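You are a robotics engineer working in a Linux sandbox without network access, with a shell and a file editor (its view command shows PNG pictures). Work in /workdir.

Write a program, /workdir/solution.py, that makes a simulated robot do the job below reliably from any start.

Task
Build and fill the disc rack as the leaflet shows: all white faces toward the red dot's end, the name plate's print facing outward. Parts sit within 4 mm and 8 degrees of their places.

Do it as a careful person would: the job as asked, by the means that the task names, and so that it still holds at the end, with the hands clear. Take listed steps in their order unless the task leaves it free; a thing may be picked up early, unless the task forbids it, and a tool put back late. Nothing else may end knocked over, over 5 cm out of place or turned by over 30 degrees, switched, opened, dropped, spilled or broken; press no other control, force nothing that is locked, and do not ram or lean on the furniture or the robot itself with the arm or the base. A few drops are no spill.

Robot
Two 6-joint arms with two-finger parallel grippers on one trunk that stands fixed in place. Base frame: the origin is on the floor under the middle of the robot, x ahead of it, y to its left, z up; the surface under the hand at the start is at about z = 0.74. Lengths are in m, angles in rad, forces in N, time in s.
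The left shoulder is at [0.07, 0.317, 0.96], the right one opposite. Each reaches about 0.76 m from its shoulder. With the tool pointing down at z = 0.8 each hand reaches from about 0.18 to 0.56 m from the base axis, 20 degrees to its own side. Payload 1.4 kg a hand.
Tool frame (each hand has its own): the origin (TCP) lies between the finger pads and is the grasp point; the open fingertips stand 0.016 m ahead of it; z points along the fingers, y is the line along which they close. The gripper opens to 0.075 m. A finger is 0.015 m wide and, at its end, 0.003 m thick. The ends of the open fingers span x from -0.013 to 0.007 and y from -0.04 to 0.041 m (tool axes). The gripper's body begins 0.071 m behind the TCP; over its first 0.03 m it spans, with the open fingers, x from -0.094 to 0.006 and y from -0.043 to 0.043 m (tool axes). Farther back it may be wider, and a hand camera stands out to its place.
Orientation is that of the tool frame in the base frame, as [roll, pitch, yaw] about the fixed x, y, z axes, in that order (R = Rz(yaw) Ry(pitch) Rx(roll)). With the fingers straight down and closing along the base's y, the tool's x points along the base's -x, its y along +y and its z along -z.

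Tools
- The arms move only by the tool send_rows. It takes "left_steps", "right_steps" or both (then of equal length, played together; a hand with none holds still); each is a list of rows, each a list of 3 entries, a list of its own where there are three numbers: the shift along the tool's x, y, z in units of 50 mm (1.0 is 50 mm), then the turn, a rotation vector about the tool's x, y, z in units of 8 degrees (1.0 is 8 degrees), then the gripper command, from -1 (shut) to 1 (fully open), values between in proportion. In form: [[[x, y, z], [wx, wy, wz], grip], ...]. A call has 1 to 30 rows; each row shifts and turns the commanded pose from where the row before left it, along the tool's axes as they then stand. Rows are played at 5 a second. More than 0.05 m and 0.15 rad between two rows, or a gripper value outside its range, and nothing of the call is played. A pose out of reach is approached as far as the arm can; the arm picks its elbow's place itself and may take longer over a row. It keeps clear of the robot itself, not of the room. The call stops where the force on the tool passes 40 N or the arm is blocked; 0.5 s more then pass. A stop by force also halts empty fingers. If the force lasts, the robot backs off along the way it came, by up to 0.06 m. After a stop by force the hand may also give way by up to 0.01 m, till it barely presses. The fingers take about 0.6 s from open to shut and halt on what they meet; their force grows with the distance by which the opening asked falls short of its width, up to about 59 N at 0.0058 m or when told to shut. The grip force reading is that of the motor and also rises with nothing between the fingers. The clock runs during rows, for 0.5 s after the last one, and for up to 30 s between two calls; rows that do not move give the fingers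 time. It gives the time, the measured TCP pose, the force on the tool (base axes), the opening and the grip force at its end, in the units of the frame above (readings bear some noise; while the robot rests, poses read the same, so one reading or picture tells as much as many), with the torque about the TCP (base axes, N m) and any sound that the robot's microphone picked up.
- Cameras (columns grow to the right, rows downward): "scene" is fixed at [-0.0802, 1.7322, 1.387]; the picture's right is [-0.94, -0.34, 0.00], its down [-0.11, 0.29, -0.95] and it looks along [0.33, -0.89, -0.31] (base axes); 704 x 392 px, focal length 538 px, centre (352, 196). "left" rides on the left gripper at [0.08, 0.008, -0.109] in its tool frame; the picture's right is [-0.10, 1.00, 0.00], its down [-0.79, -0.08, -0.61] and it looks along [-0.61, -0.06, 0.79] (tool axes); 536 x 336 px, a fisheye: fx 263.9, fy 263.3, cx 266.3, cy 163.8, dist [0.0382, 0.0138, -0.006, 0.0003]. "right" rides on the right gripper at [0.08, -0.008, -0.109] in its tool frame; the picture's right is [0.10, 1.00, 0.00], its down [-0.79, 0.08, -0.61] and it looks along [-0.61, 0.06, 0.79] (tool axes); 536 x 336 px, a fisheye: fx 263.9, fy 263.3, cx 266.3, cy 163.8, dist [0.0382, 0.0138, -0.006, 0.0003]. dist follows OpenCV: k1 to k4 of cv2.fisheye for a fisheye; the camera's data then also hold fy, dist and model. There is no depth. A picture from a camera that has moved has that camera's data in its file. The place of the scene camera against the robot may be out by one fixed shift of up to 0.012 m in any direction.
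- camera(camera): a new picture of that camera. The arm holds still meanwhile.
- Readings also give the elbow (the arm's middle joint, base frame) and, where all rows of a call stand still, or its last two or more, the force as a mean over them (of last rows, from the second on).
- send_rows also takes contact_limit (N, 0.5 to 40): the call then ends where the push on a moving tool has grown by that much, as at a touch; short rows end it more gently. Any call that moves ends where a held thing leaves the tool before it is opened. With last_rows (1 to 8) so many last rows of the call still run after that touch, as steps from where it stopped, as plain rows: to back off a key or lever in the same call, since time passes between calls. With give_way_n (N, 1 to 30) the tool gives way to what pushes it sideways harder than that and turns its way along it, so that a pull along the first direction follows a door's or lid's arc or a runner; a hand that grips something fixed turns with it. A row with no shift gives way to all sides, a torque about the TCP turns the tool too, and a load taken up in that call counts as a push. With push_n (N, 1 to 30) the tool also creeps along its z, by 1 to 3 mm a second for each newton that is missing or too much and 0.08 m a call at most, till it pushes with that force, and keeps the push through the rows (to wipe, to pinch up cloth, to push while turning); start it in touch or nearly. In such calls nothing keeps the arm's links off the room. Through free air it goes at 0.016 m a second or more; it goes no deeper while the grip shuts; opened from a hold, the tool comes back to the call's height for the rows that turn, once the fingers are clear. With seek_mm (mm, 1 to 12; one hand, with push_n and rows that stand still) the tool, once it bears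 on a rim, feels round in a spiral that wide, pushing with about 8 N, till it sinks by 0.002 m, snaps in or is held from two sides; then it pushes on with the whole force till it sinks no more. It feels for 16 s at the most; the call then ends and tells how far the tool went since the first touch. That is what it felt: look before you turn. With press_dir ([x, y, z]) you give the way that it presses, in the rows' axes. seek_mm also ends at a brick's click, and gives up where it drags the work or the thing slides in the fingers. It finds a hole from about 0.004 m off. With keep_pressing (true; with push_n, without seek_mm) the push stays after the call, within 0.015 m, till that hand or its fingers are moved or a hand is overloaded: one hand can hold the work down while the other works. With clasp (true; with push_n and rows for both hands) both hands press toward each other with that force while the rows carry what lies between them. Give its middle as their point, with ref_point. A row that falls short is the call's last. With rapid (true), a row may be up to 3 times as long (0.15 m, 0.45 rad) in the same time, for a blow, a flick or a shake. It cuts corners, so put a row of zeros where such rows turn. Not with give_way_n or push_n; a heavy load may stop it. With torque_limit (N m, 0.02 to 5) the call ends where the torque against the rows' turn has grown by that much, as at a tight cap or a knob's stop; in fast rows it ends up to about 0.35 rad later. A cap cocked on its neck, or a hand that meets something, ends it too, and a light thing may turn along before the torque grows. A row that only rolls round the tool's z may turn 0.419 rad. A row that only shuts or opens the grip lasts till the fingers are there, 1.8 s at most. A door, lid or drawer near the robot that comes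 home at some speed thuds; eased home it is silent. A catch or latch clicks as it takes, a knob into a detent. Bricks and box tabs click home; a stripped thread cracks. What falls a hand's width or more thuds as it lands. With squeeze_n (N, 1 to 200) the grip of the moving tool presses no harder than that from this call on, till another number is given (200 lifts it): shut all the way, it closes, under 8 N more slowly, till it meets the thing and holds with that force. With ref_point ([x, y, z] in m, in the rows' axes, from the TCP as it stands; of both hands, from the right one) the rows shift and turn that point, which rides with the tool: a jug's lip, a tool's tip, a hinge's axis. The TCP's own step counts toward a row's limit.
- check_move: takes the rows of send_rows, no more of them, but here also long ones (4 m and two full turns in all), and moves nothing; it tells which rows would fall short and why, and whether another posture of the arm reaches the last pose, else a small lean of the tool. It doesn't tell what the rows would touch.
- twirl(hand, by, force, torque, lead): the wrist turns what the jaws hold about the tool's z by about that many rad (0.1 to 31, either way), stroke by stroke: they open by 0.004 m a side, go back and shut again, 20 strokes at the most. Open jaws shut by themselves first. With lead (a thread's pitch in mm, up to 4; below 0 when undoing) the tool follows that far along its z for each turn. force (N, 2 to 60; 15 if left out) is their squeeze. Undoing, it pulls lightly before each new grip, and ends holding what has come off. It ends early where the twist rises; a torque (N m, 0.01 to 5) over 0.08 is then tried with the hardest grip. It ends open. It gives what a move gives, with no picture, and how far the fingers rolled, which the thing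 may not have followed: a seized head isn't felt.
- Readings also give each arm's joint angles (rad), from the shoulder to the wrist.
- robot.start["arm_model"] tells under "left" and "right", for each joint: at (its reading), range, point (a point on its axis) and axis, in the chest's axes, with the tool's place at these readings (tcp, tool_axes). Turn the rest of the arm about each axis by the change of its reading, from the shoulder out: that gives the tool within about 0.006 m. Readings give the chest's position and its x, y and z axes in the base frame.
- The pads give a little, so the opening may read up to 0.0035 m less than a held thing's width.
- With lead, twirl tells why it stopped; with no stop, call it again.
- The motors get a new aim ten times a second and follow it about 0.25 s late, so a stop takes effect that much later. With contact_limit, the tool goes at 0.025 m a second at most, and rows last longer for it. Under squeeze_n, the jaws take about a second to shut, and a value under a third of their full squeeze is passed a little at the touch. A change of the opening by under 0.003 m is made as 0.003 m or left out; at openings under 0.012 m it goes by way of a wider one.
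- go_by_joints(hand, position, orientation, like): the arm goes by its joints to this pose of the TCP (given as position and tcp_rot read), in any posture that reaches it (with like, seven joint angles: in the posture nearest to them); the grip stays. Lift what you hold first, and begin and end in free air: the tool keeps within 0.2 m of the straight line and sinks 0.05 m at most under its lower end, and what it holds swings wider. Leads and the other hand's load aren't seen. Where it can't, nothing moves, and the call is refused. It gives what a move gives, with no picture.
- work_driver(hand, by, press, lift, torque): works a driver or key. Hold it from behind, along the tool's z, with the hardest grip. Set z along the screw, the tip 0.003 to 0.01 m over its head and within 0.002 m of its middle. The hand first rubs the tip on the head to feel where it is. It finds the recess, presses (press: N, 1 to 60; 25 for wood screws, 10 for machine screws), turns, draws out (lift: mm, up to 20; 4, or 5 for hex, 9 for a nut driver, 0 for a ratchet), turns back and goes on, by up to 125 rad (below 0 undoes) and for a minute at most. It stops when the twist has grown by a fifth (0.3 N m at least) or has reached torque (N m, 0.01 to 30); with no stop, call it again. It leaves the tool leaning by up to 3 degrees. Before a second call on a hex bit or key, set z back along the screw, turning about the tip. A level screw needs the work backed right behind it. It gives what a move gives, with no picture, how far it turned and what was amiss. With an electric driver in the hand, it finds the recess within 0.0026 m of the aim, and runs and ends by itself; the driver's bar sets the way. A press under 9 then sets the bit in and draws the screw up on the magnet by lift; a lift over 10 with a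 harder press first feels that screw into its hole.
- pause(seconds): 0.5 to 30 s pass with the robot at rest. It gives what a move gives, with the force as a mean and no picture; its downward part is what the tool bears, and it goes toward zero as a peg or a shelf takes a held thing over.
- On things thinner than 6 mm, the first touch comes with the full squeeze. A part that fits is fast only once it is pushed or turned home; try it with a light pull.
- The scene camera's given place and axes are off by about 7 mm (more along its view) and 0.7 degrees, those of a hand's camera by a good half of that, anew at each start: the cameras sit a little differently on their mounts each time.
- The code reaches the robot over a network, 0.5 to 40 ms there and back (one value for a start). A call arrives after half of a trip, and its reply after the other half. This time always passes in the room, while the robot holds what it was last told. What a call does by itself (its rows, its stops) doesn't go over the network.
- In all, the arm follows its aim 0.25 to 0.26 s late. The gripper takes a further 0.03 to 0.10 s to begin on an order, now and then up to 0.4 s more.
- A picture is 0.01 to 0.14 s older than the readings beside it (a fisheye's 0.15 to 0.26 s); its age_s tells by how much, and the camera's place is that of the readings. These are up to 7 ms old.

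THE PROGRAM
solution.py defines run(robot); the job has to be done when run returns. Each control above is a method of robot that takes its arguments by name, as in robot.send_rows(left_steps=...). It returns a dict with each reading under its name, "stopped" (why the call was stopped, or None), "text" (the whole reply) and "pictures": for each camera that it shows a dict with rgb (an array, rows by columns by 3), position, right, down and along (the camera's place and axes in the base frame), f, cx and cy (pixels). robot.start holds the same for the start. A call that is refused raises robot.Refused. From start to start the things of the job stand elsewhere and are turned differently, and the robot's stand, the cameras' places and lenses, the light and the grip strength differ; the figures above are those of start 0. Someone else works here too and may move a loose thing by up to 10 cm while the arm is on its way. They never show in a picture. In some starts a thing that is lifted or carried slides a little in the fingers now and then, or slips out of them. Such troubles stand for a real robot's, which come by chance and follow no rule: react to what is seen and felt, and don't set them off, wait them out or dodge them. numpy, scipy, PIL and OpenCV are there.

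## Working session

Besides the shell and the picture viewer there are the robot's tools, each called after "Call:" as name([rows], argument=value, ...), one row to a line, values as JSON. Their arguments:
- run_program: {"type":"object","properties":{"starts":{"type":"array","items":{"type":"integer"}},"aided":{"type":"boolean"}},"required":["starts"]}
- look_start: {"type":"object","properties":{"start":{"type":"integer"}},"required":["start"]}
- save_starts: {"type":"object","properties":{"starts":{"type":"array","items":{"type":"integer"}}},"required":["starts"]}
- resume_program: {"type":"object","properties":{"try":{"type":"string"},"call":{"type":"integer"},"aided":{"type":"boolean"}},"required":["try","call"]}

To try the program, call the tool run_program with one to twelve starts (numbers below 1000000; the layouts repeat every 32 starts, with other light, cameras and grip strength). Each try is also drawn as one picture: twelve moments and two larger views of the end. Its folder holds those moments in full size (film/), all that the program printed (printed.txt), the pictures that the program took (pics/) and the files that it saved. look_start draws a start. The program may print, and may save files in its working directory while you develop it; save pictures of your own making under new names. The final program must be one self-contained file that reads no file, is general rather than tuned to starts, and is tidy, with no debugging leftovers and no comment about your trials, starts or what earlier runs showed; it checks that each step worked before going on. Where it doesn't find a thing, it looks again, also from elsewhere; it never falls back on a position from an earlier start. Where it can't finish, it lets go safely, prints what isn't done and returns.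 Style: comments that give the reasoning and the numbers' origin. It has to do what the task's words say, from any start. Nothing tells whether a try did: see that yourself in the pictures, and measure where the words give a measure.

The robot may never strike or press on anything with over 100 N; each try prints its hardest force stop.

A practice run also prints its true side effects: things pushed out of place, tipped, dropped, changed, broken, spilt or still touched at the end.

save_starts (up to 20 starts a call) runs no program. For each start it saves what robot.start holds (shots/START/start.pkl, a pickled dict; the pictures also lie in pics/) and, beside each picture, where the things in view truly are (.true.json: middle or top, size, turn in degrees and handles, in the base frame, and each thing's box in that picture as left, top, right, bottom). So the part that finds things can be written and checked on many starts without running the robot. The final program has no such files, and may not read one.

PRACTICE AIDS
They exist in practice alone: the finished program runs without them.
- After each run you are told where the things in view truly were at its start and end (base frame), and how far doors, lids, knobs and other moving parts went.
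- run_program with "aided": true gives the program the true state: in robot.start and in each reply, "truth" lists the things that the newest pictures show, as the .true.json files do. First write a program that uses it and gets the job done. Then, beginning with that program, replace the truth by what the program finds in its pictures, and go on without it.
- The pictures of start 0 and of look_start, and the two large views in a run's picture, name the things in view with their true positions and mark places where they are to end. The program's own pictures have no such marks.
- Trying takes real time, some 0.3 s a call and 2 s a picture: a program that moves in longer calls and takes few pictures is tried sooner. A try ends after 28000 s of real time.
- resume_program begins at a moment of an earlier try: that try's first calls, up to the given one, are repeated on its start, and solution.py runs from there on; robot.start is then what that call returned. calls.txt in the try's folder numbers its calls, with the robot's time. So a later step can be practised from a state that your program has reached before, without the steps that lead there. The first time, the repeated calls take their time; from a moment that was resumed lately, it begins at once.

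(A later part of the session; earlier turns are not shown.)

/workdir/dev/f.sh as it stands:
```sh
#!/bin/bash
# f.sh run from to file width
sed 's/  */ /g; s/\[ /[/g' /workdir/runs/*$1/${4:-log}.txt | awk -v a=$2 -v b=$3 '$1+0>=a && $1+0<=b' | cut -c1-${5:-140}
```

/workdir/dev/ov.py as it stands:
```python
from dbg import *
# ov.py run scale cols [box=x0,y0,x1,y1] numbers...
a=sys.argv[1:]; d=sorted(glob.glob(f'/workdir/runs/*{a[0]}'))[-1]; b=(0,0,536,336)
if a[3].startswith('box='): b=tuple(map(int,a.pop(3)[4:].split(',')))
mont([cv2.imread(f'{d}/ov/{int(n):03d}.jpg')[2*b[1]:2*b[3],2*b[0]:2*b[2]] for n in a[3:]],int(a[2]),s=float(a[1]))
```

Call:
run_program(starts=[135,136,137,139,146,131,148,128,132,133,143,147])

```text
start 135: the program ran to its end; ended at 765 s after 603 calls; force stops 0; side effects: none; picture: runs/025_start135/film.png
truly, at the start (base frame, m): rack plinth middle [0.505, 0.232, 0.761], turned 93.0 degrees; rack rail middle [0.327, 0.296, 0.764], turned 134.0 degrees; divider middle [0.466, 0.547, 0.767], turned -77.0 degrees; divider middle [0.475, 0.512, 0.767], turned -77.0 degrees; divider middle [0.483, 0.477, 0.767], turned -77.0 degrees; divider middle [0.491, 0.442, 0.767], turned -77.0 degrees; divider middle [0.531, 0.562, 0.767], turned -77.0 degrees; divider middle [0.539, 0.527, 0.767], turned -77.0 degrees; divider middle [0.547, 0.492, 0.767], turned -77.0 degrees; name plate middle [0.596, 0.522, 0.761], turned -77.0 degrees; show disc middle [0.625, -0.232, 0.745], turned 48.0 degrees; show disc middle [0.405, -0.016, 0.745], turned -114.0 degrees; show disc middle [0.376, 0.078, 0.745], turned -58.0 degrees; show disc middle [0.524, 0.036, 0.745], turned -77.0 degrees; show disc middle [0.39, -0.109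, 0.745], turned -87.0 degrees; show disc middle [0.311, -0.115, 0.745], turned -62.0 degrees
truly, at the end (base frame, m): rack plinth middle [0.505, 0.232, 0.761], turned 93.0 degrees; rack rail middle [0.487, 0.231, 0.792], turned 93.0 degrees; divider middle [0.489, 0.173, 0.795], turned -87.0 degrees; divider middle [0.488, 0.192, 0.795], turned -87.0 degrees; divider middle [0.487, 0.212, 0.795], turned -87.0 degrees; divider middle [0.486, 0.231, 0.795], turned -87.0 degrees; divider middle [0.486, 0.251, 0.795], turned -87.0 degrees; name plate middle [0.547, 0.234, 0.774], turned 93.0 degrees; show disc middle [0.483, 0.3, 0.809], turned 3.0 degrees; show disc middle [0.489, 0.202, 0.809], turned 3.0 degrees; show disc middle [0.489, 0.183, 0.809], turned -177.0 degrees; show disc middle [0.486, 0.261, 0.809], turned 3.0 degrees; show disc middle [0.487, 0.222, 0.809], turned 3.0 degrees; show disc middle [0.49, 0.163, 0.809], turned -177.0 degrees; show disc middle [0.485, 0.28, 0.809], turned 3.0 degrees; show disc middle [0.486, 0.24, 0.809], turned -178.0 degrees
robot 765s, real 1011s, cpu 110s, 200 pictures

start 136: the program ran to its end; ended at 994 s after 807 calls; force stops 0; side effects: none; picture: runs/025_start136/film.png
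truly, at the start (base frame, m): rack plinth middle [0.516, 0.106, 0.761], turned -86.0 degrees; rack rail middle [0.323, 0.181, 0.764], turned -48.0 degrees; divider middle [0.429, 0.442, 0.767], turned -77.0 degrees; divider middle [0.437, 0.407, 0.767], turned -77.0 degrees; divider middle [0.445, 0.372, 0.767], turned -77.0 degrees; divider middle [0.454, 0.337, 0.767], turned -77.0 degrees; divider middle [0.493, 0.457, 0.767], turned -77.0 degrees; divider middle [0.501, 0.422, 0.767], turned -77.0 degrees; divider middle [0.51, 0.387, 0.767], turned -77.0 degrees; name plate middle [0.558, 0.417, 0.761], turned -77.0 degrees; show disc middle [0.748, -0.266, 0.745], turned 125.0 degrees; show disc middle [0.411, -0.15, 0.745], turned -65.0 degrees; show disc middle [0.333, 0.024, 0.745], turned 105.0 degrees; show disc middle [0.492, -0.087, 0.745], turned -90.0 degrees; show disc middle [0.509, -0.214, 0.745], turned -116.0 degrees; show disc middle [0.398, -0.05, 0.745], turned -172.0 degrees
truly, at the end (base frame, m): rack plinth middle [0.516, 0.106, 0.761], turned -86.0 degrees; rack rail middle [0.534, 0.107, 0.792], turned 94.0 degrees; divider middle [0.529, 0.166, 0.795], turned -86.0 degrees; divider middle [0.531, 0.146, 0.795], turned -87.0 degrees; divider middle [0.532, 0.127, 0.795], turned -86.0 degrees; divider middle [0.533, 0.107, 0.795], turned -86.0 degrees; divider middle [0.535, 0.088, 0.795], turned -86.0 degrees; name plate middle [0.475, 0.103, 0.774], turned -86.0 degrees; show disc middle [0.538, 0.039, 0.809], turned -176.0 degrees; show disc middle [0.532, 0.136, 0.809], turned -176.0 degrees; show disc middle [0.53, 0.175, 0.809], turned -176.0 degrees; show disc middle [0.533, 0.117, 0.809], turned -176.0 degrees; show disc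 middle [0.536, 0.078, 0.809], turned -176.0 degrees; show disc middle [0.53, 0.156, 0.809], turned -176.0 degrees; show disc middle [0.537, 0.059, 0.809], turned -176.0 degrees; show disc middle [0.534, 0.098, 0.809], turned 4.0 degrees
robot 994s, real 1363s, cpu 167s, 269 pictures

start 137: the program ran to its end; ended at 889 s after 680 calls; force stops 0; side effects: none; picture: runs/025_start137/film.png
truly, at the start (base frame, m): rack plinth middle [0.422, 0.23, 0.761], turned -91.0 degrees; rack rail middle [0.222, 0.202, 0.764], turned -121.0 degrees; divider middle [0.324, 0.534, 0.767], turned -72.0 degrees; divider middle [0.336, 0.5, 0.767], turned -72.0 degrees; divider middle [0.347, 0.465, 0.767], turned -72.0 degrees; divider middle [0.358, 0.431, 0.767], turned -72.0 degrees; divider middle [0.387, 0.554, 0.767], turned -72.0 degrees; divider middle [0.398, 0.52, 0.767], turned -72.0 degrees; divider middle [0.41, 0.486, 0.767], turned -72.0 degrees; name plate middle [0.455, 0.52, 0.761], turned -72.0 degrees; show disc middle [0.254, -0.019, 0.745], turned -20.0 degrees; show disc middle [0.18, -0.032, 0.745], turned -102.0 degrees; show disc middle [0.369, -0.186, 0.745], turned -22.0 degrees; show disc middle [0.401, 0.021, 0.745], turned -70.0 degrees; show disc middle [0.343, -0.096, 0.745], turned -70.0 degrees; show disc middle [0.24, -0.159, 0.745], turned -92.0 degrees
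truly, at the end (base frame, m): rack plinth middle [0.422, 0.23, 0.761], turned -91.0 degrees; rack rail middle [0.439, 0.229, 0.792], turned -91.0 degrees; divider middle [0.439, 0.21, 0.795], turned -91.0 degrees; divider middle [0.439, 0.19, 0.795], turned -91.0 degrees; divider middle [0.438, 0.171, 0.795], turned -91.0 degrees; name plate middle [0.38, 0.231, 0.774], turned -91.0 degrees; show disc middle [0.44, 0.278, 0.809], turned -1.0 degrees; show disc middle [0.44, 0.297, 0.809], turned -1.0 degrees; show disc middle [0.44, 0.199, 0.809], turned -1.0 degrees; show disc middle [0.44, 0.221, 0.809], turned 179.0 degrees; show disc middle [0.439, 0.239, 0.809], turned 179.0 degrees; show disc middle [0.44, 0.259, 0.809], turned 179.0 degrees; show disc middle [0.438, 0.181, 0.809], turned 179.0 degrees; show disc middle [0.439, 0.161, 0.809], turned 179.0 degrees; slotted block middle [0.391, 0.499, 0.748], turned -72.0 degrees; leaflet middle [0.647, 0.278, 0.873], turned -78.0 degrees
robot 889s, real 1207s, cpu 147s, 226 pictures

start 139: the program ran to its end; ended at 919 s after 723 calls; force stops 0; side effects: none; picture: runs/025_start139/film.png
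truly, at the start (base frame, m): rack plinth middle [0.575, 0.28, 0.761], turned -90.0 degrees; rack rail middle [0.409, 0.293, 0.764], turned 66.0 degrees; divider middle [0.413, 0.613, 0.767], turned -102.0 degrees; divider middle [0.406, 0.577, 0.767], turned -102.0 degrees; divider middle [0.399, 0.542, 0.767], turned -102.0 degrees; divider middle [0.391, 0.507, 0.767], turned -102.0 degrees; divider middle [0.478, 0.599, 0.767], turned -102.0 degrees; divider middle [0.471, 0.564, 0.767], turned -102.0 degrees; divider middle [0.463, 0.529, 0.767], turned -102.0 degrees; name plate middle [0.52, 0.535, 0.761], turned -102.0 degrees; show disc middle [0.53, -0.122, 0.745], turned 171.0 degrees; show disc middle [0.394, -0.012, 0.745], turned -119.0 degrees; show disc middle [0.349, 0.125, 0.745], turned 92.0 degrees; show disc middle [0.439, 0.121, 0.745], turned -98.0 degrees; show disc middle [0.49, 0.019, 0.745], turned -103.0 degrees; show disc middle [0.414, -0.088, 0.745], turned 95.0 degrees
truly, at the end (base frame, m): rack plinth middle [0.544, 0.279, 0.761], turned -90.0 degrees; rack rail middle [0.561, 0.279, 0.792], turned 90.0 degrees; divider middle [0.562, 0.24, 0.795], turned -90.0 degrees; divider middle [0.562, 0.22, 0.795], turned -90.0 degrees; name plate middle [0.502, 0.279, 0.774], turned -90.0 degrees; show disc middle [0.562, 0.23, 0.809], turned -180.0 degrees; show disc middle [0.562, 0.308, 0.809], turned -179.0 degrees; show disc middle [0.562, 0.328, 0.809], turned -180.0 degrees; show disc middle [0.561, 0.269, 0.809], turned 180.0 degrees; show disc middle [0.561, 0.25, 0.809], turned 180.0 degrees; show disc middle [0.562, 0.289, 0.809], turned -180.0 degrees; show disc middle [0.561, 0.21, 0.809], turned 0.0 degrees; show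 disc middle [0.561, 0.348, 0.809], turned 0.0 degrees; slotted block middle [0.454, 0.549, 0.748], turned -102.0 degrees
robot 919s, real 1220s, cpu 136s, 236 pictures

start 146: the program ran to its end; ended at 1942 s after 1110 calls; force stops 0; side effects: none; picture: runs/025_start146/film.png
truly, at the start (base frame, m): rack plinth middle [0.625, -0.082, 0.761], turned 46.0 degrees; rack rail middle [0.445, -0.042, 0.764], turned -136.0 degrees; divider middle [0.6, 0.188, 0.767], turned -136.0 degrees; divider middle [0.574, 0.163, 0.767], turned -136.0 degrees; divider middle [0.548, 0.138, 0.767], turned -136.0 degrees; divider middle [0.522, 0.113, 0.767], turned -136.0 degrees; divider middle [0.646, 0.14, 0.767], turned -136.0 degrees; divider middle [0.62, 0.115, 0.767], turned -136.0 degrees; divider middle [0.594, 0.09, 0.767], turned -136.0 degrees; name plate middle [0.644, 0.064, 0.761], turned -136.0 degrees; show disc middle [0.286, -0.388, 0.745], turned -125.0 degrees; show disc middle [0.247, -0.232, 0.745], turned -151.0 degrees; show disc middle [0.261, -0.029, 0.745], turned 28.0 degrees; show disc middle [0.436, -0.153, 0.745], turned -134.0 degrees; show disc middle [0.354, -0.343, 0.745], turned -159.0 degrees; show disc middle [0.514, -0.416, 0.745], turned -131.0 degrees
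truly, at the end (base frame, m): rack plinth middle [0.437, -0.052, 0.761], turned 67.0 degrees; rack rail middle [0.392, 0.038, 0.785], turned -129.0 degrees; divider middle [0.6, 0.188, 0.767], turned -136.0 degrees; divider middle [0.574, 0.163, 0.767], turned -136.0 degrees; divider middle [0.548, 0.138, 0.767], turned -136.0 degrees; divider middle [0.523, 0.113, 0.767], turned -136.0 degrees; divider middle [0.646, 0.14, 0.767], turned -136.0 degrees; divider middle [0.62, 0.115, 0.767], turned -136.0 degrees; divider middle [0.594, 0.09, 0.767], turned -136.0 degrees; name plate middle [0.645, 0.064, 0.761], turned -136.0 degrees; show disc middle [0.286, -0.388, 0.745], turned -125.0 degrees; show disc middle [0.247, -0.232, 0.745], turned -151.0 degrees; show disc middle [0.261, -0.029, 0.745], turned 28.0 degrees; show disc middle [0.316, 0.034, 0.745], turned -102.0 degrees; show disc middle [0.354, -0.343, 0.745], turned -159.0 degrees; show disc middle [0.514, -0.416, 0.745], turned -131.0 degrees
Trying again, as the plinth is not where it was.
Trying again, as no picture shows the plinth, rail.
Trying again, as no picture shows the plinth, rail.
Trying again, as no picture shows the plinth, rail.
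Trying again, as no picture shows the plinth, rail.
Trying again, as no picture shows the plinth, rail.
Trying again, as no picture shows the plinth, rail.
Trying again, as no picture shows the plinth, rail.
Trying again, as no picture shows the plinth, rail.
Trying again, as no picture shows the plinth, rail.
Giving up, as no picture shows the plinth, rail.
Not put in: rail, divider no. 1, divider no. 2, divider no. 3, divider no. 4, divider no. 5, divider no. 6, divider no. 7, disc no. 1, disc no. 2, disc no. 3, disc no. 4, disc no. 5, disc no. 6, disc no. 7, disc no. 8, name plate.
robot 1942s, real 1989s, cpu 579s, 321 pictures

start 131: the program ran to its end; ended at 1000 s after 827 calls; force stops 0; side effects: none; picture: runs/025_start131/film.png
truly, at the start (base frame, m): rack plinth middle [0.566, 0.237, 0.761], turned -101.0 degrees; rack rail middle [0.346, 0.27, 0.764], turned -66.0 degrees; divider middle [0.357, 0.556, 0.767], turned -96.0 degrees; divider middle [0.353, 0.52, 0.767], turned -96.0 degrees; divider middle [0.349, 0.485, 0.767], turned -96.0 degrees; divider middle [0.345, 0.449, 0.767], turned -96.0 degrees; divider middle [0.422, 0.549, 0.767], turned -96.0 degrees; divider middle [0.418, 0.513, 0.767], turned -96.0 degrees; divider middle [0.414, 0.477, 0.767], turned -96.0 degrees; name plate middle [0.47, 0.489, 0.761], turned -96.0 degrees; show disc middle [0.289, 0.062, 0.745], turned 155.0 degrees; show disc middle [0.392, 0.073, 0.745], turned -84.0 degrees; show disc middle [0.284, -0.109, 0.745], turned 81.0 degrees; show disc middle [0.467, 0.02, 0.745], turned -92.0 degrees; show disc middle [0.494, -0.053, 0.745], turned -110.0 degrees; show disc middle [0.391, -0.235, 0.745], turned -93.0 degrees
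truly, at the end (base frame, m): rack plinth middle [0.566, 0.237, 0.761], turned -101.0 degrees; rack rail middle [0.584, 0.234, 0.792], turned -101.0 degrees; divider middle [0.573, 0.176, 0.795], turned -101.0 degrees; divider middle [0.584, 0.234, 0.795], turned -101.0 degrees; divider middle [0.58, 0.214, 0.795], turned -101.0 degrees; divider middle [0.577, 0.195, 0.795], turned -101.0 degrees; name plate middle [0.525, 0.245, 0.774], turned -100.0 degrees; show disc middle [0.596, 0.3, 0.809], turned 169.0 degrees; show disc middle [0.589, 0.262, 0.809], turned 168.0 degrees; show disc middle [0.593, 0.281, 0.809], turned 169.0 degrees; show disc middle [0.582, 0.224, 0.809], turned 169.0 degrees; show disc middle [0.578, 0.204, 0.809], turned 169.0 degrees; show disc middle [0.586, 0.243, 0.809], turned -11.0 degrees; show disc middle [0.575, 0.185, 0.809], turned 168.0 degrees; show disc middle [0.571, 0.167, 0.809], turned -11.0 degrees; slotted block middle [0.403, 0.497, 0.748], turned -96.0 degrees
Trying again, as the left hand stays 3 mm off its aim at the rail.
robot 1000s, real 1294s, cpu 146s, 269 pictures

start 148: the program ran to its end; ended at 890 s after 711 calls; force stops 0; side effects: none; picture: runs/025_start148/film.png
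truly, at the start (base frame, m): rack plinth middle [0.603, 0.171, 0.761], turned -97.0 degrees; rack rail middle [0.41, 0.155, 0.764], turned -45.0 degrees; divider middle [0.424, 0.483, 0.767], turned -84.0 degrees; divider middle [0.427, 0.448, 0.767], turned -84.0 degrees; divider middle [0.431, 0.412, 0.767], turned -84.0 degrees; divider middle [0.434, 0.376, 0.767], turned -84.0 degrees; divider middle [0.489, 0.49, 0.767], turned -84.0 degrees; divider middle [0.493, 0.454, 0.767], turned -84.0 degrees; divider middle [0.496, 0.418, 0.767], turned -84.0 degrees; name plate middle [0.548, 0.442, 0.761], turned -84.0 degrees; show disc middle [0.37, 0.009, 0.745], turned -151.0 degrees; show disc middle [0.424, -0.072, 0.745], turned -114.0 degrees; show disc middle [0.63, -0.147, 0.745], turned 2.0 degrees; show disc middle [0.507, -0.024, 0.745], turned -84.0 degrees; show disc middle [0.482, -0.142, 0.745], turned -97.0 degrees; show disc middle [0.725, -0.068, 0.745], turned 173.0 degrees
truly, at the end (base frame, m): rack plinth middle [0.506, 0.185, 0.761], turned -97.0 degrees; rack rail middle [0.524, 0.183, 0.792], turned -97.0 degrees; divider middle [0.531, 0.241, 0.795], turned -97.0 degrees; divider middle [0.528, 0.222, 0.795], turned -97.0 degrees; divider middle [0.526, 0.203, 0.795], turned -97.0 degrees; divider middle [0.524, 0.183, 0.795], turned -97.0 degrees; name plate middle [0.465, 0.189, 0.774], turned -96.0 degrees; show disc middle [0.532, 0.251, 0.809], turned -7.0 degrees; show disc middle [0.527, 0.212, 0.809], turned 173.0 degrees; show disc middle [0.518, 0.134, 0.809], turned 174.0 degrees; show disc middle [0.523, 0.174, 0.809], turned 173.0 degrees; show disc middle [0.525, 0.193, 0.809], turned 173.0 degrees; show disc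 middle [0.516, 0.116, 0.809], turned 173.0 degrees; show disc middle [0.52, 0.154, 0.809], turned 173.0 degrees; show disc middle [0.53, 0.232, 0.809], turned 174.0 degrees; slotted block middle [0.481, 0.435, 0.748], turned -84.0 degrees
robot 890s, real 1200s, cpu 147s, 235 pictures

start 128: the program ran to its end; ended at 911 s after 715 calls; force stops 0; side effects: none; picture: runs/025_start128/film.png
truly, at the start (base frame, m): rack plinth middle [0.496, 0.232, 0.761], turned -103.0 degrees; rack rail middle [0.295, 0.183, 0.764], turned 71.0 degrees; divider middle [0.393, 0.561, 0.767], turned -52.0 degrees; divider middle [0.415, 0.532, 0.767], turned -52.0 degrees; divider middle [0.438, 0.504, 0.767], turned -52.0 degrees; divider middle [0.46, 0.476, 0.767], turned -52.0 degrees; divider middle [0.445, 0.601, 0.767], turned -52.0 degrees; divider middle [0.467, 0.573, 0.767], turned -52.0 degrees; divider middle [0.489, 0.545, 0.767], turned -52.0 degrees; name plate middle [0.521, 0.592, 0.761], turned -52.0 degrees; show disc middle [0.477, -0.176, 0.745], turned 44.0 degrees; show disc middle [0.32, -0.074, 0.745], turned -112.0 degrees; show disc middle [0.357, 0.014, 0.745], turned -73.0 degrees; show disc middle [0.427, 0.025, 0.745], turned -72.0 degrees; show disc middle [0.411, -0.088, 0.745], turned -81.0 degrees; show disc middle [0.271, 0.019, 0.745], turned 87.0 degrees
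truly, at the end (base frame, m): rack plinth middle [0.496, 0.232, 0.761], turned -103.0 degrees; rack rail middle [0.513, 0.228, 0.792], turned -103.0 degrees; divider middle [0.513, 0.228, 0.795], turned -103.0 degrees; divider middle [0.508, 0.209, 0.795], turned -103.0 degrees; divider middle [0.504, 0.19, 0.795], turned -103.0 degrees; divider middle [0.5, 0.171, 0.795], turned -103.0 degrees; name plate middle [0.455, 0.241, 0.774], turned -103.0 degrees; show disc middle [0.503, 0.182, 0.809], turned 167.0 degrees; show disc middle [0.523, 0.275, 0.809], turned 167.0 degrees; show disc middle [0.52, 0.257, 0.809], turned -13.0 degrees; show disc middle [0.511, 0.219, 0.809], turned 167.0 degrees; show disc middle [0.515, 0.238, 0.809], turned 167.0 degrees; show disc middle [0.528, 0.294, 0.809], turned 167.0 degrees; show disc middle [0.506, 0.2, 0.809], turned 168.0 degrees; show disc middle [0.498, 0.162, 0.809], turned -13.0 degrees; slotted block middle [0.468, 0.55, 0.748], turned -52.0 degrees
robot 911s, real 1180s, cpu 139s, 235 pictures

start 132: the program ran to its end; ended at 947 s after 771 calls; force stops 0; side effects: none; picture: runs/025_start132/film.png
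truly, at the start (base frame, m): rack plinth middle [0.618, 0.208, 0.761], turned -104.0 degrees; rack rail middle [0.415, 0.208, 0.764], turned -100.0 degrees; divider middle [0.431, 0.545, 0.767], turned -80.0 degrees; divider middle [0.438, 0.51, 0.767], turned -80.0 degrees; divider middle [0.444, 0.474, 0.767], turned -80.0 degrees; divider middle [0.45, 0.439, 0.767], turned -80.0 degrees; divider middle [0.496, 0.557, 0.767], turned -80.0 degrees; divider middle [0.503, 0.521, 0.767], turned -80.0 degrees; divider middle [0.509, 0.486, 0.767], turned -80.0 degrees; name plate middle [0.559, 0.513, 0.761], turned -80.0 degrees; show disc middle [0.68, 0.0, 0.745], turned 83.0 degrees; show disc middle [0.448, -0.065, 0.745], turned -63.0 degrees; show disc middle [0.333, -0.142, 0.745], turned 41.0 degrees; show disc middle [0.492, 0.014, 0.745], turned -72.0 degrees; show disc middle [0.602, -0.081, 0.745], turned -95.0 degrees; show disc middle [0.458, -0.204, 0.745], turned -136.0 degrees
truly, at the end (base frame, m): rack plinth middle [0.52, 0.229, 0.761], turned -104.0 degrees; rack rail middle [0.537, 0.224, 0.792], turned -104.0 degrees; divider middle [0.55, 0.281, 0.795], turned -104.0 degrees; divider middle [0.546, 0.262, 0.795], turned -104.0 degrees; divider middle [0.541, 0.243, 0.795], turned -104.0 degrees; name plate middle [0.479, 0.239, 0.774], turned -104.0 degrees; show disc middle [0.521, 0.158, 0.809], turned 166.0 degrees; show disc middle [0.543, 0.252, 0.809], turned 166.0 degrees; show disc middle [0.553, 0.291, 0.809], turned 166.0 degrees; show disc middle [0.539, 0.234, 0.809], turned 166.0 degrees; show disc middle [0.525, 0.177, 0.809], turned 166.0 degrees; show disc middle [0.535, 0.215, 0.809], turned -14.0 degrees; show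 disc middle [0.53, 0.195, 0.809], turned 166.0 degrees; show disc middle [0.548, 0.271, 0.809], turned 166.0 degrees; slotted block middle [0.492, 0.501, 0.748], turned -80.0 degrees
robot 947s, real 1314s, cpu 143s, 254 pictures

start 133: the program ran to its end; ended at 533 s after 379 calls; force stops 0; side effects: none; picture: runs/025_start133/film.png
truly, at the start (base frame, m): rack plinth middle [0.504, 0.235, 0.761], turned 91.0 degrees; rack rail middle [0.295, 0.163, 0.764], turned -148.0 degrees; divider middle [0.434, 0.558, 0.767], turned -76.0 degrees; divider middle [0.443, 0.523, 0.767], turned -76.0 degrees; divider middle [0.451, 0.488, 0.767], turned -76.0 degrees; divider middle [0.46, 0.453, 0.767], turned -76.0 degrees; divider middle [0.498, 0.574, 0.767], turned -76.0 degrees; divider middle [0.507, 0.539, 0.767], turned -76.0 degrees; divider middle [0.515, 0.504, 0.767], turned -76.0 degrees; name plate middle [0.563, 0.535, 0.761], turned -76.0 degrees; show disc middle [0.246, -0.037, 0.745], turned -177.0 degrees; show disc middle [0.335, -0.045, 0.745], turned -82.0 degrees; show disc middle [0.525, -0.172, 0.745], turned 59.0 degrees; show disc middle [0.426, 0.025, 0.745], turned -72.0 degrees; show disc middle [0.469, -0.076, 0.745], turned -126.0 degrees; show disc middle [0.408, -0.226, 0.745], turned 157.0 degrees
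truly, at the end (base frame, m): rack plinth middle [0.504, 0.235, 0.761], turned 91.0 degrees; rack rail middle [0.486, 0.235, 0.792], turned -89.0 degrees; divider middle [0.486, 0.176, 0.795], turned -89.0 degrees; divider middle [0.486, 0.196, 0.795], turned -90.0 degrees; divider middle [0.485, 0.215, 0.795], turned -90.0 degrees; divider middle [0.485, 0.235, 0.795], turned -89.0 degrees; divider middle [0.485, 0.254, 0.795], turned -90.0 degrees; divider middle [0.485, 0.274, 0.795], turned -89.0 degrees; divider middle [0.485, 0.293, 0.795], turned -90.0 degrees; show disc middle [0.335, 0.038, 0.745], turned 106.0 degrees; show disc middle [0.335, -0.045, 0.745], turned -82.0 degrees; show disc middle [0.525, -0.172, 0.745], turned 59.0 degrees; show disc middle [0.426, 0.025, 0.745], turned -72.0 degrees; show disc middle [0.469, -0.076, 0.745], turned -126.0 degrees; show disc middle [0.408, -0.226, 0.745], turned 157.0 degrees; show disc middle [0.521, 0.001, 0.745], turned -118.0 degrees
Trying again, as the rail is not where it was.
Trying again, as the disc no. 1 is not where it was.
Trying again, as the disc no. 1 is not where it was.
Trying again, as the disc no. 1 is not where it was.
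Trying again, as the disc no. 1 is not where it was.
Trying again, as the disc no. 1 is not where it was.
Trying again, as the disc no. 1 is not where it was.
Trying again, as the disc no. 1 is not where it was.
Trying again, as the disc no. 1 is not where it was.
Trying again, as the disc no. 1 is not where it was.
Trying again, as the disc no. 1 is not where it was.
Trying again, as the disc no. 1 is not where it was.
Giving up, as the disc no. 1 is not where it was.
Not put in: disc no. 1, disc no. 2, disc no. 3, disc no. 4, disc no. 5, disc no. 6, disc no. 7, disc no. 8, name plate.
robot 533s, real 711s, cpu 83s, 126 pictures

start 143: the program ran to its end; ended at 842 s after 654 calls; force stops 0; side effects: none; picture: runs/025_start143/film.png
truly, at the start (base frame, m): rack plinth middle [0.52, 0.16, 0.761], turned -94.0 degrees; rack rail middle [0.317, 0.266, 0.764], turned -129.0 degrees; divider middle [0.487, 0.488, 0.767], turned -105.0 degrees; divider middle [0.477, 0.453, 0.767], turned -105.0 degrees; divider middle [0.468, 0.419, 0.767], turned -105.0 degrees; divider middle [0.458, 0.384, 0.767], turned -105.0 degrees; divider middle [0.55, 0.471, 0.767], turned -105.0 degrees; divider middle [0.541, 0.436, 0.767], turned -105.0 degrees; divider middle [0.531, 0.401, 0.767], turned -105.0 degrees; name plate middle [0.588, 0.404, 0.761], turned -105.0 degrees; show disc middle [0.411, -0.092, 0.745], turned -164.0 degrees; show disc middle [0.288, -0.067, 0.745], turned -67.0 degrees; show disc middle [0.4, -0.302, 0.745], turned -9.0 degrees; show disc middle [0.503, -0.037, 0.745], turned -100.0 degrees; show disc middle [0.43, -0.192, 0.745], turned -60.0 degrees; show disc middle [0.516, -0.256, 0.745], turned 26.0 degrees
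truly, at the end (base frame, m): rack plinth middle [0.52, 0.16, 0.761], turned -94.0 degrees; rack rail middle [0.538, 0.158, 0.792], turned -94.0 degrees; divider middle [0.542, 0.216, 0.795], turned -94.0 degrees; divider middle [0.54, 0.197, 0.795], turned -94.0 degrees; divider middle [0.539, 0.178, 0.795], turned -94.0 degrees; divider middle [0.538, 0.158, 0.795], turned -94.0 degrees; divider middle [0.536, 0.139, 0.795], turned -94.0 degrees; name plate middle [0.478, 0.162, 0.774], turned -94.0 degrees; show disc middle [0.541, 0.207, 0.809], turned -5.0 degrees; show disc middle [0.542, 0.227, 0.809], turned 176.0 degrees; show disc middle [0.538, 0.168, 0.809], turned 176.0 degrees; show disc middle [0.537, 0.149, 0.809], turned 176.0 degrees; show disc middle [0.539, 0.187, 0.809], turned 176.0 degrees; show disc middle [0.534, 0.109, 0.809], turned 175.0 degrees; show disc middle [0.535, 0.129, 0.809], turned 176.0 degrees; show disc middle [0.533, 0.089, 0.809], turned -4.0 degrees
robot 842s, real 1173s, cpu 134s, 221 pictures

start 147: the program ran to its end; ended at 818 s after 612 calls; force stops 0; side effects: none; picture: runs/025_start147/film.png
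truly, at the start (base frame, m): rack plinth middle [0.565, 0.102, 0.761], turned 90.0 degrees; rack rail middle [0.456, 0.19, 0.764], turned -93.0 degrees; divider middle [0.412, 0.462, 0.767], turned -88.0 degrees; divider middle [0.413, 0.426, 0.767], turned -88.0 degrees; divider middle [0.414, 0.39, 0.767], turned -88.0 degrees; divider middle [0.416, 0.355, 0.767], turned -88.0 degrees; divider middle [0.478, 0.465, 0.767], turned -88.0 degrees; divider middle [0.479, 0.429, 0.767], turned -88.0 degrees; divider middle [0.48, 0.393, 0.767], turned -88.0 degrees; name plate middle [0.534, 0.413, 0.761], turned -88.0 degrees; show disc middle [0.369, 0.176, 0.745], turned 155.0 degrees; show disc middle [0.419, -0.13, 0.745], turned -66.0 degrees; show disc middle [0.603, -0.257, 0.745], turned 139.0 degrees; show disc middle [0.378, 0.021, 0.745], turned -85.0 degrees; show disc middle [0.488, -0.129, 0.745], turned -88.0 degrees; show disc middle [0.267, -0.142, 0.745], turned 160.0 degrees
truly, at the end (base frame, m): rack plinth middle [0.485, 0.101, 0.761], turned 89.0 degrees; rack rail middle [0.467, 0.102, 0.792], turned -91.0 degrees; divider middle [0.467, 0.141, 0.795], turned -91.0 degrees; divider middle [0.467, 0.16, 0.795], turned -91.0 degrees; name plate middle [0.527, 0.1, 0.774], turned 90.0 degrees; show disc middle [0.466, 0.072, 0.809], turned -1.0 degrees; show disc middle [0.466, 0.092, 0.809], turned -1.0 degrees; show disc middle [0.468, 0.151, 0.809], turned -1.0 degrees; show disc middle [0.466, 0.053, 0.809], turned -1.0 degrees; show disc middle [0.467, 0.112, 0.809], turned 0.0 degrees; show disc middle [0.466, 0.033, 0.809], turned 179.0 degrees; show disc middle [0.467, 0.131, 0.809], turned -1.0 degrees; show disc middle [0.467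, 0.17, 0.809], turned -1.0 degrees; slotted block middle [0.466, 0.41, 0.748], turned -88.0 degrees
robot 818s, real 1106s, cpu 131s, 200 pictures
```

```bash
cd /workdir/dev && bash f.sh 025_start146 0 215 log 170 | tail -42; echo; bash f.sh 025_start133 330 480 log 150 | tail -50
```

```text
6s c4 p3 stock 8 discs lost lef:0.92 rig:0.95 lef:0.96 lea:0.00 lea:0.00 lea:0.00 pli:0.96 pli:0.81 pli:0.96 pli:0.81 hol:0.00 hol:0.00 hol:0.72 hol:0.00 rai:0.88 rai:0.8
17s c8 p4 stock 6 discs lost rig:0.90 lea:0.76 lea:0.00 lea:0.00 lea:0.76 lea:0.00 lea:0.00 lea:0.00 lea:0.00 lea:0.00 lea:0.00 lea:0.00 lea:0.00 pli:0.97 hol:0.84 rai:0.
25s c11 p5 stock 5 discs lost rig:0.98 lea:0.00 lea:0.00 lea:0.00 lea:0.99 pli:0.98 hol:0.61 rai:0.91 dis:0.79 dis:0.00 dis:1.00 dis:1.00 dis:0.91 dis:0.00 dis:0.78 dis:0
34s c15 p6 stock 5 discs lost lef:0.98 lea:0.00 pli:0.00 hol:0.00 rai:0.88 dis:0.00 dis:0.00 dis:0.98 dis:0.64 dis:1.00
41s c19 p7 stock 5 discs lost rig:0.98 lea:0.86 pli:0.75 hol:0.79 rai:0.81 dis:0.00 dis:0.00 dis:0.00 dis:0.00 dis:0.00 dis:0.00 dis:0.00 dis:0.00 dis:0.00
48s c23 p8 stock 5 discs lost lef:0.96 lea:0.00 pli:0.00 hol:0.79 rai:0.00 dis:0.00 dis:0.00 dis:0.00
54s c27 p9 stock 3 discs lost rig:0.88 lea:0.99 pli:0.97 hol:0.88 rai:0.85 dis:0.80 dis:0.95 dis:0.00 dis:1.00 dis:0.00 dis:0.94 dis:0.00 dis:0.81 dis:0.00
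61s c31 p10 stock 3 discs lost lef:0.98 lea:0.95 pli:0.89 hol:0.75 rai:0.92 dis:0.66 dis:0.00 dis:0.00 dis:0.00 dis:0.00 dis:0.00 dis:0.00 dis:0.00 dis:0.00 dis:0.00 dis:
66s c34 p11 stock 2 discs lost lef:0.94 lea:1.00 pli:0.81 hol:0.75 rai:0.93 dis:0.68 dis:0.83 dis:0.98 dis:0.69 dis:0.71 dis:0.64 dis:0.00 dis:0.77 dis:0.95 dis:0.00 dis:
74s c38 p12 stock 0 discs lost rig:0.93 lea:0.00 pli:0.96 hol:0.81 rai:0.83 dis:0.86 dis:0.00 dis:0.98 dis:0.00 dis:0.00 dis:0.95 dis:1.00 dis:1.00 dis:1.00 dis:1.00
74s c38 p12 RELAY disc no. 1 right 0.11 
90s c41 p13 aim disc no. 1 [-2. 0.8 2.5 0. -0.1 -0.4] dis:0.94
92s c43 p14 aim disc no. 1 [0.2 -0.3 3.7 -0.2 0.4 -0.4] dis:0.95
93s c45 p15 aim disc no. 1 [-1. 0.2 -0.3 -0.1 0. 0.2] dis:1.00
105s c53 p15 RELAY disc no. 5 right 0.12 
110s c56 p16 aim disc no. 5 [-1.7 -0.5 2.4 -0.2 0.1 -0.1] dis:1.00
112s c58 p17 aim disc no. 5 [-0.4 -0.2 0.8 0. 0.7 -0.1] dis:1.00
113s c60 p18 aim disc no. 5 [-1.6 0.3 -1.1 0.2 -0.2 0.2] dis:1.00
126s c68 p18 RELAY rail left 0.26 
136s c72 p19 aim rail [-1.7 0.5 -1.9 0.1 -0.2 0.1] rai:0.91
139s c75 p20 aim rail [-3.3 -1.2 -3.9 0.3 -0.2 -0.1] rai:0.94
141s c78 p21 aim rail [-1.6 -0.5 -0.8 0.1 -0.1 -0.1] rai:0.93
142s c80 p22 aim rail [0.2 -0.7 0.1 0.1 0.2 -0.1] rai:0.93
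144s c83 p23 aim rail [0.5 0.1 -0.5 -0.1 -0.1 0.1] rai:0.91
156s c91 p23 PLAN rail left 0.93 left 1.61 13 13 
160s c94 p24 aim rail [2.1 0.6 -0.4 -0.1 0.7 -0.3] rai:0.84
162s c97 p25 aim rail [-0.3 -0.5 -0.6 -0.2 0.2 -0.1] rai:0.88
164s c100 p26 aim rail [-0.3 -0.7 1.6 -0.2 0.1 0. ] rai:0.85
173s c106 p27 aim plinth [-1.5 -1.8 -1.6 0.5 -0.6 -0.1] pli:0.86 rai:0.81
174s c108 p28 aim plinth [0. -1. 0.2 0.6 -1. 0.3] pli:0.87 rai:0.81
177s c110 p29 A rail [-2.58 0.47 -9.77] [-0.04 0.02 0.54] [-7.7 5.2 0.5] 0.8 pli:0.80 rai:0.81
178s c112 p30 C rail [-3.1 0.56 -13.01] [0.08 -0.07 0.73] [-0.8 -0.5 2.3] 0.83 pli:0.83 rai:0.81
178s c112 p30 PULL [-0.12 0.2 ] 
194s c119 p31 SETBACK the plinth is not where it was pli:0.00 pli:0.00
204s c123 p32 stock 0 discs lost rig:0.81 lea:0.96 pli:0.00 pli:0.00 pli:0.00 pli:0.00 hol:0.82 dis:0.97 dis:0.00 dis:1.00 dis:0.00 dis:0.79 dis:0.00 dis:0.00 dis:0.00
208s c126 p33 stock 0 discs lost rig:0.90 lea:0.89 pli:0.00 pli:0.00 pli:0.00 pli:0.00 hol:0.71 dis:0.91 dis:0.82 dis:1.00 dis:0.00 dis:0.82 dis:0.00 dis:0.00 dis:0.00
213s c129 p34 stock 0 discs lost rig:0.77 lea:0.93 pli:0.00 pli:0.00 pli:0.00 pli:0.00 hol:0.81 dis:0.90 dis:0.00 dis:1.00 dis:0.00 dis:0.81 dis:0.00 dis:0.00 dis:0.00

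335s c283 p100 SETBACK the disc no. 1 is not where it was dis:0.00 dis:0.00
340s c286 p101 GONE disc no. 7 rig:0.97 lea:0.00 pli:0.00 hol:0.00 dis:0.00 dis:0.99 dis:0.92 dis:0.00 dis:0.94 dis:0.00
340s c286 p101 stock 0 discs lost dis:1.00 dis:0.00 dis:0.00 dis:0.00 dis:0.00 dis:0.00 dis:0.00 dis:0.00 dis:0.00 dis:0.00 dis:0.00 dis:0.00 dis:0.00
340s c286 p101 PLAN disc no. 1 right 0.86 left 0.2 16 1 
348s c289 p102 aim disc no. 1 [-0.8 4.7 -4.6 -0.2 -0.7 0.7] dis:0.96
349s c291 p103 aim disc no. 1 [1.5 3. 0.5 -0.4 0.1 0.6] dis:0.91
350s c293 p104 aim disc no. 1 [-0. -0.5 -0.6 0.3 0.1 0.4] dis:0.90
357s c299 p105 given [0.9 -0.1 -0.2 -0.3 0.3 0.2] dis:0.90
364s c302 p106 SETBACK the disc no. 1 is not where it was dis:0.00
364s c302 p106 PLAN disc no. 1 right 0 left 0.2 16 1 
372s c306 p107 given [0.8 -0. -0.1 -0.2 0.3 0.2] dis:0.88
379s c309 p108 SETBACK the disc no. 1 is not where it was dis:0.00
379s c309 p108 PLAN disc no. 1 right 0 left 0.2 16 1 
387s c313 p109 given [0.9 -0.1 -0.2 -0.3 0.3 0.2] dis:0.88
394s c316 p110 SETBACK the disc no. 1 is not where it was dis:0.00
394s c316 p110 PLAN disc no. 1 right 0 left 0.2 16 1 
402s c320 p111 given [0.9 -0.1 -0.2 -0.3 0.3 0.2] dis:0.88
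409s c323 p112 SETBACK the disc no. 1 is not where it was dis:0.00
409s c323 p112 PLAN disc no. 1 right 0 left 0.2 16 1 
417s c327 p113 given [0.9 -0.1 -0.2 -0.2 0.4 0.2] dis:0.91
423s c330 p114 SETBACK the disc no. 1 is not where it was dis:0.00
423s c330 p114 PLAN disc no. 1 right 0 left 0.2 16 1 
431s c334 p115 given [0.9 -0.1 -0.2 -0.2 0.4 0.2] dis:0.88
438s c337 p116 SETBACK the disc no. 1 is not where it was dis:0.00
438s c337 p116 PLAN disc no. 1 right 0 left 0.2 16 1 
446s c341 p117 given [0.9 -0.1 -0.2 -0.2 0.4 0.2] dis:0.87
453s c344 p118 SETBACK the disc no. 1 is not where it was dis:0.00
453s c344 p118 PLAN disc no. 1 right 0 left 0.2 16 1 
461s c348 p119 given [0.9 -0.1 -0.2 -0.3 0.4 0.2] dis:0.92
468s c351 p120 SETBACK the disc no. 1 is not where it was dis:0.00
468s c351 p120 PLAN disc no. 1 right 0 left 0.2 16 1 
476s c355 p121 given [0.8 -0. -0.1 -0.2 0.4 0.2] dis:0.92
```

```bash
cd /workdir/dev && python ov.py 025_start133 1 2 99 100 101 105 106 108 && cp ../v/m.png ../v/m1.png; python ov.py 025_start146 1 2 28 29 30 31 32 33; bash f.sh 025_start133 305 340 log 170;  bash f.sh 025_start146 170 200 moves 170
```

```text
305s c257 p90 A divider no. 7 [-0.86 4.41 -2.98] [-12.81 -0.04 0.48] [2.8 0.9 2.8] 0.82 pli:0.82 div:0.91
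308s c259 p91 B divider no. 7 [-0.31 2.12 -0.6 ] [-0.45 0.02 0.01] [-6.2 1.2 13.1] 0.82 pli:0.82 div:0.90
311s c262 p92 aim rail [-0.6 0.2 1.9 -0.5 -0.5 -0.1] pli:0.81 div:0.88
313s c264 p93 A divider no. 7 [0.66 4.28 -1.78] [-12.51 0.17 0.21] [-0.5 -0.3 1.7] 0.82 pli:0.82 div:0.79
315s c267 p94 aim rail [1.7 -1.2 1.4 -0.7 0. 0.4] pli:0.82 div:0.78
316s c269 p95 aim rail [-1.3 -0.7 0.3 0.6 0.1 0.1] pli:0.81 div:0.85
318s c271 p96 A divider no. 7 [0.12 4.48 -3.2 ] [-12.6 -0.38 0.44] [0.2 0.3 2.4] 0.82 pli:0.82 div:0.77
322s c273 p97 B divider no. 7 [0.03 0.03 -9.62] [0.05 -0.58 -0.07] [-5.7 -0.8 -0.6] 0.79 pli:0.79 div:0.94
323s c275 p98 C divider no. 7 [-0.08 -0.01 -16.77] [0. -0.18 0.02] [-1. 0.1 1.7] 0.81 pli:0.81 div:0.87
326s c279 p99 SEATED divider no. 7 0.95 True pli:0.83
326s c279 p99 PLAN disc no. 1 right 0.17 left 0.2 12 1 
335s c283 p100 SETBACK the disc no. 1 is not where it was dis:0.00 dis:0.00
340s c286 p101 GONE disc no. 7 rig:0.97 lea:0.00 pli:0.00 hol:0.00 dis:0.00 dis:0.99 dis:0.92 dis:0.00 dis:0.94 dis:0.00
340s c286 p101 stock 0 discs lost dis:1.00 dis:0.00 dis:0.00 dis:0.00 dis:0.00 dis:0.00 dis:0.00 dis:0.00 dis:0.00 dis:0.00 dis:0.00 dis:0.00 dis:0.00 dis:0.00 dis:0.00 d
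340s c286 p101 PLAN disc no. 1 right 0.86 left 0.2 16 1 
171.9 c104 left 16 {} [614.5 -67.8 843.8] [-31.8 66.3 31.4 32.9 9.1 8.3] [-9.4 5.4 -1.1] 30.1
172.9 c105 left 2 {} [614.1 -68.8 839.1] [-32. 67.1 30.7 33.1 9. 8.5] [-1.2 -0.2 -1.1] 30.1
174.3 c107 left 3 {} [612.8 -69.9 810.3] [-32. 68.8 34.1 27.9 9.3 8.4] [-6.2 4. 0.3] 30.1
177.0 c109 left 9 {} [613. -70.7 796.2] [-32. 69.5 36.6 23.7 9.7 8.3] [-7.7 5.2 0.5] 30.1
178.5 c111 left 3 {} [614.1 -69.1 792.4] [-31.8 69.8 36.9 23. 9.9 8.3] [-0.8 -0.5 2.3] 30.1
190.1 c114 left 48 {} [395.2 -22.4 794.6] [-42.9 32.2 115.5 -21.9 3.6 3.3] [3.6 -5. -3.2] 30.1
191.0 c115 left 2 {} [388.7 -19.7 793.9] [-44.1 31. 115.2 -18.3 0.6 1.2] [0.9 -3.8 -3.8] 30.1
191.9 c116 left 2 {} [386.9 -16.9 792.1] [-44. 30.8 115.2 -17. 0.1 -0.3] [1.5 -3. -2.5] 34.1
193.1 c117 left 3 {} [383.6 -10.2 820.4] [-44. 24.4 114.2 -7.6 -0.6 -0.4] [0. -1.3 -3.3] 34.1
193.8 c118 left 1 {} [383.6 -10.2 820.1] [-44. 24.4 114.2 -7.6 -0.8 -0.4] [-0.7 1.1 -0.5] 34.1
199.2 c120 left 19 {} [297.7 399.2 978.6] [22. 7. 83.9 89.8 -0.3 2.5] [0.1 -0.6 -2.5] 34.1
```

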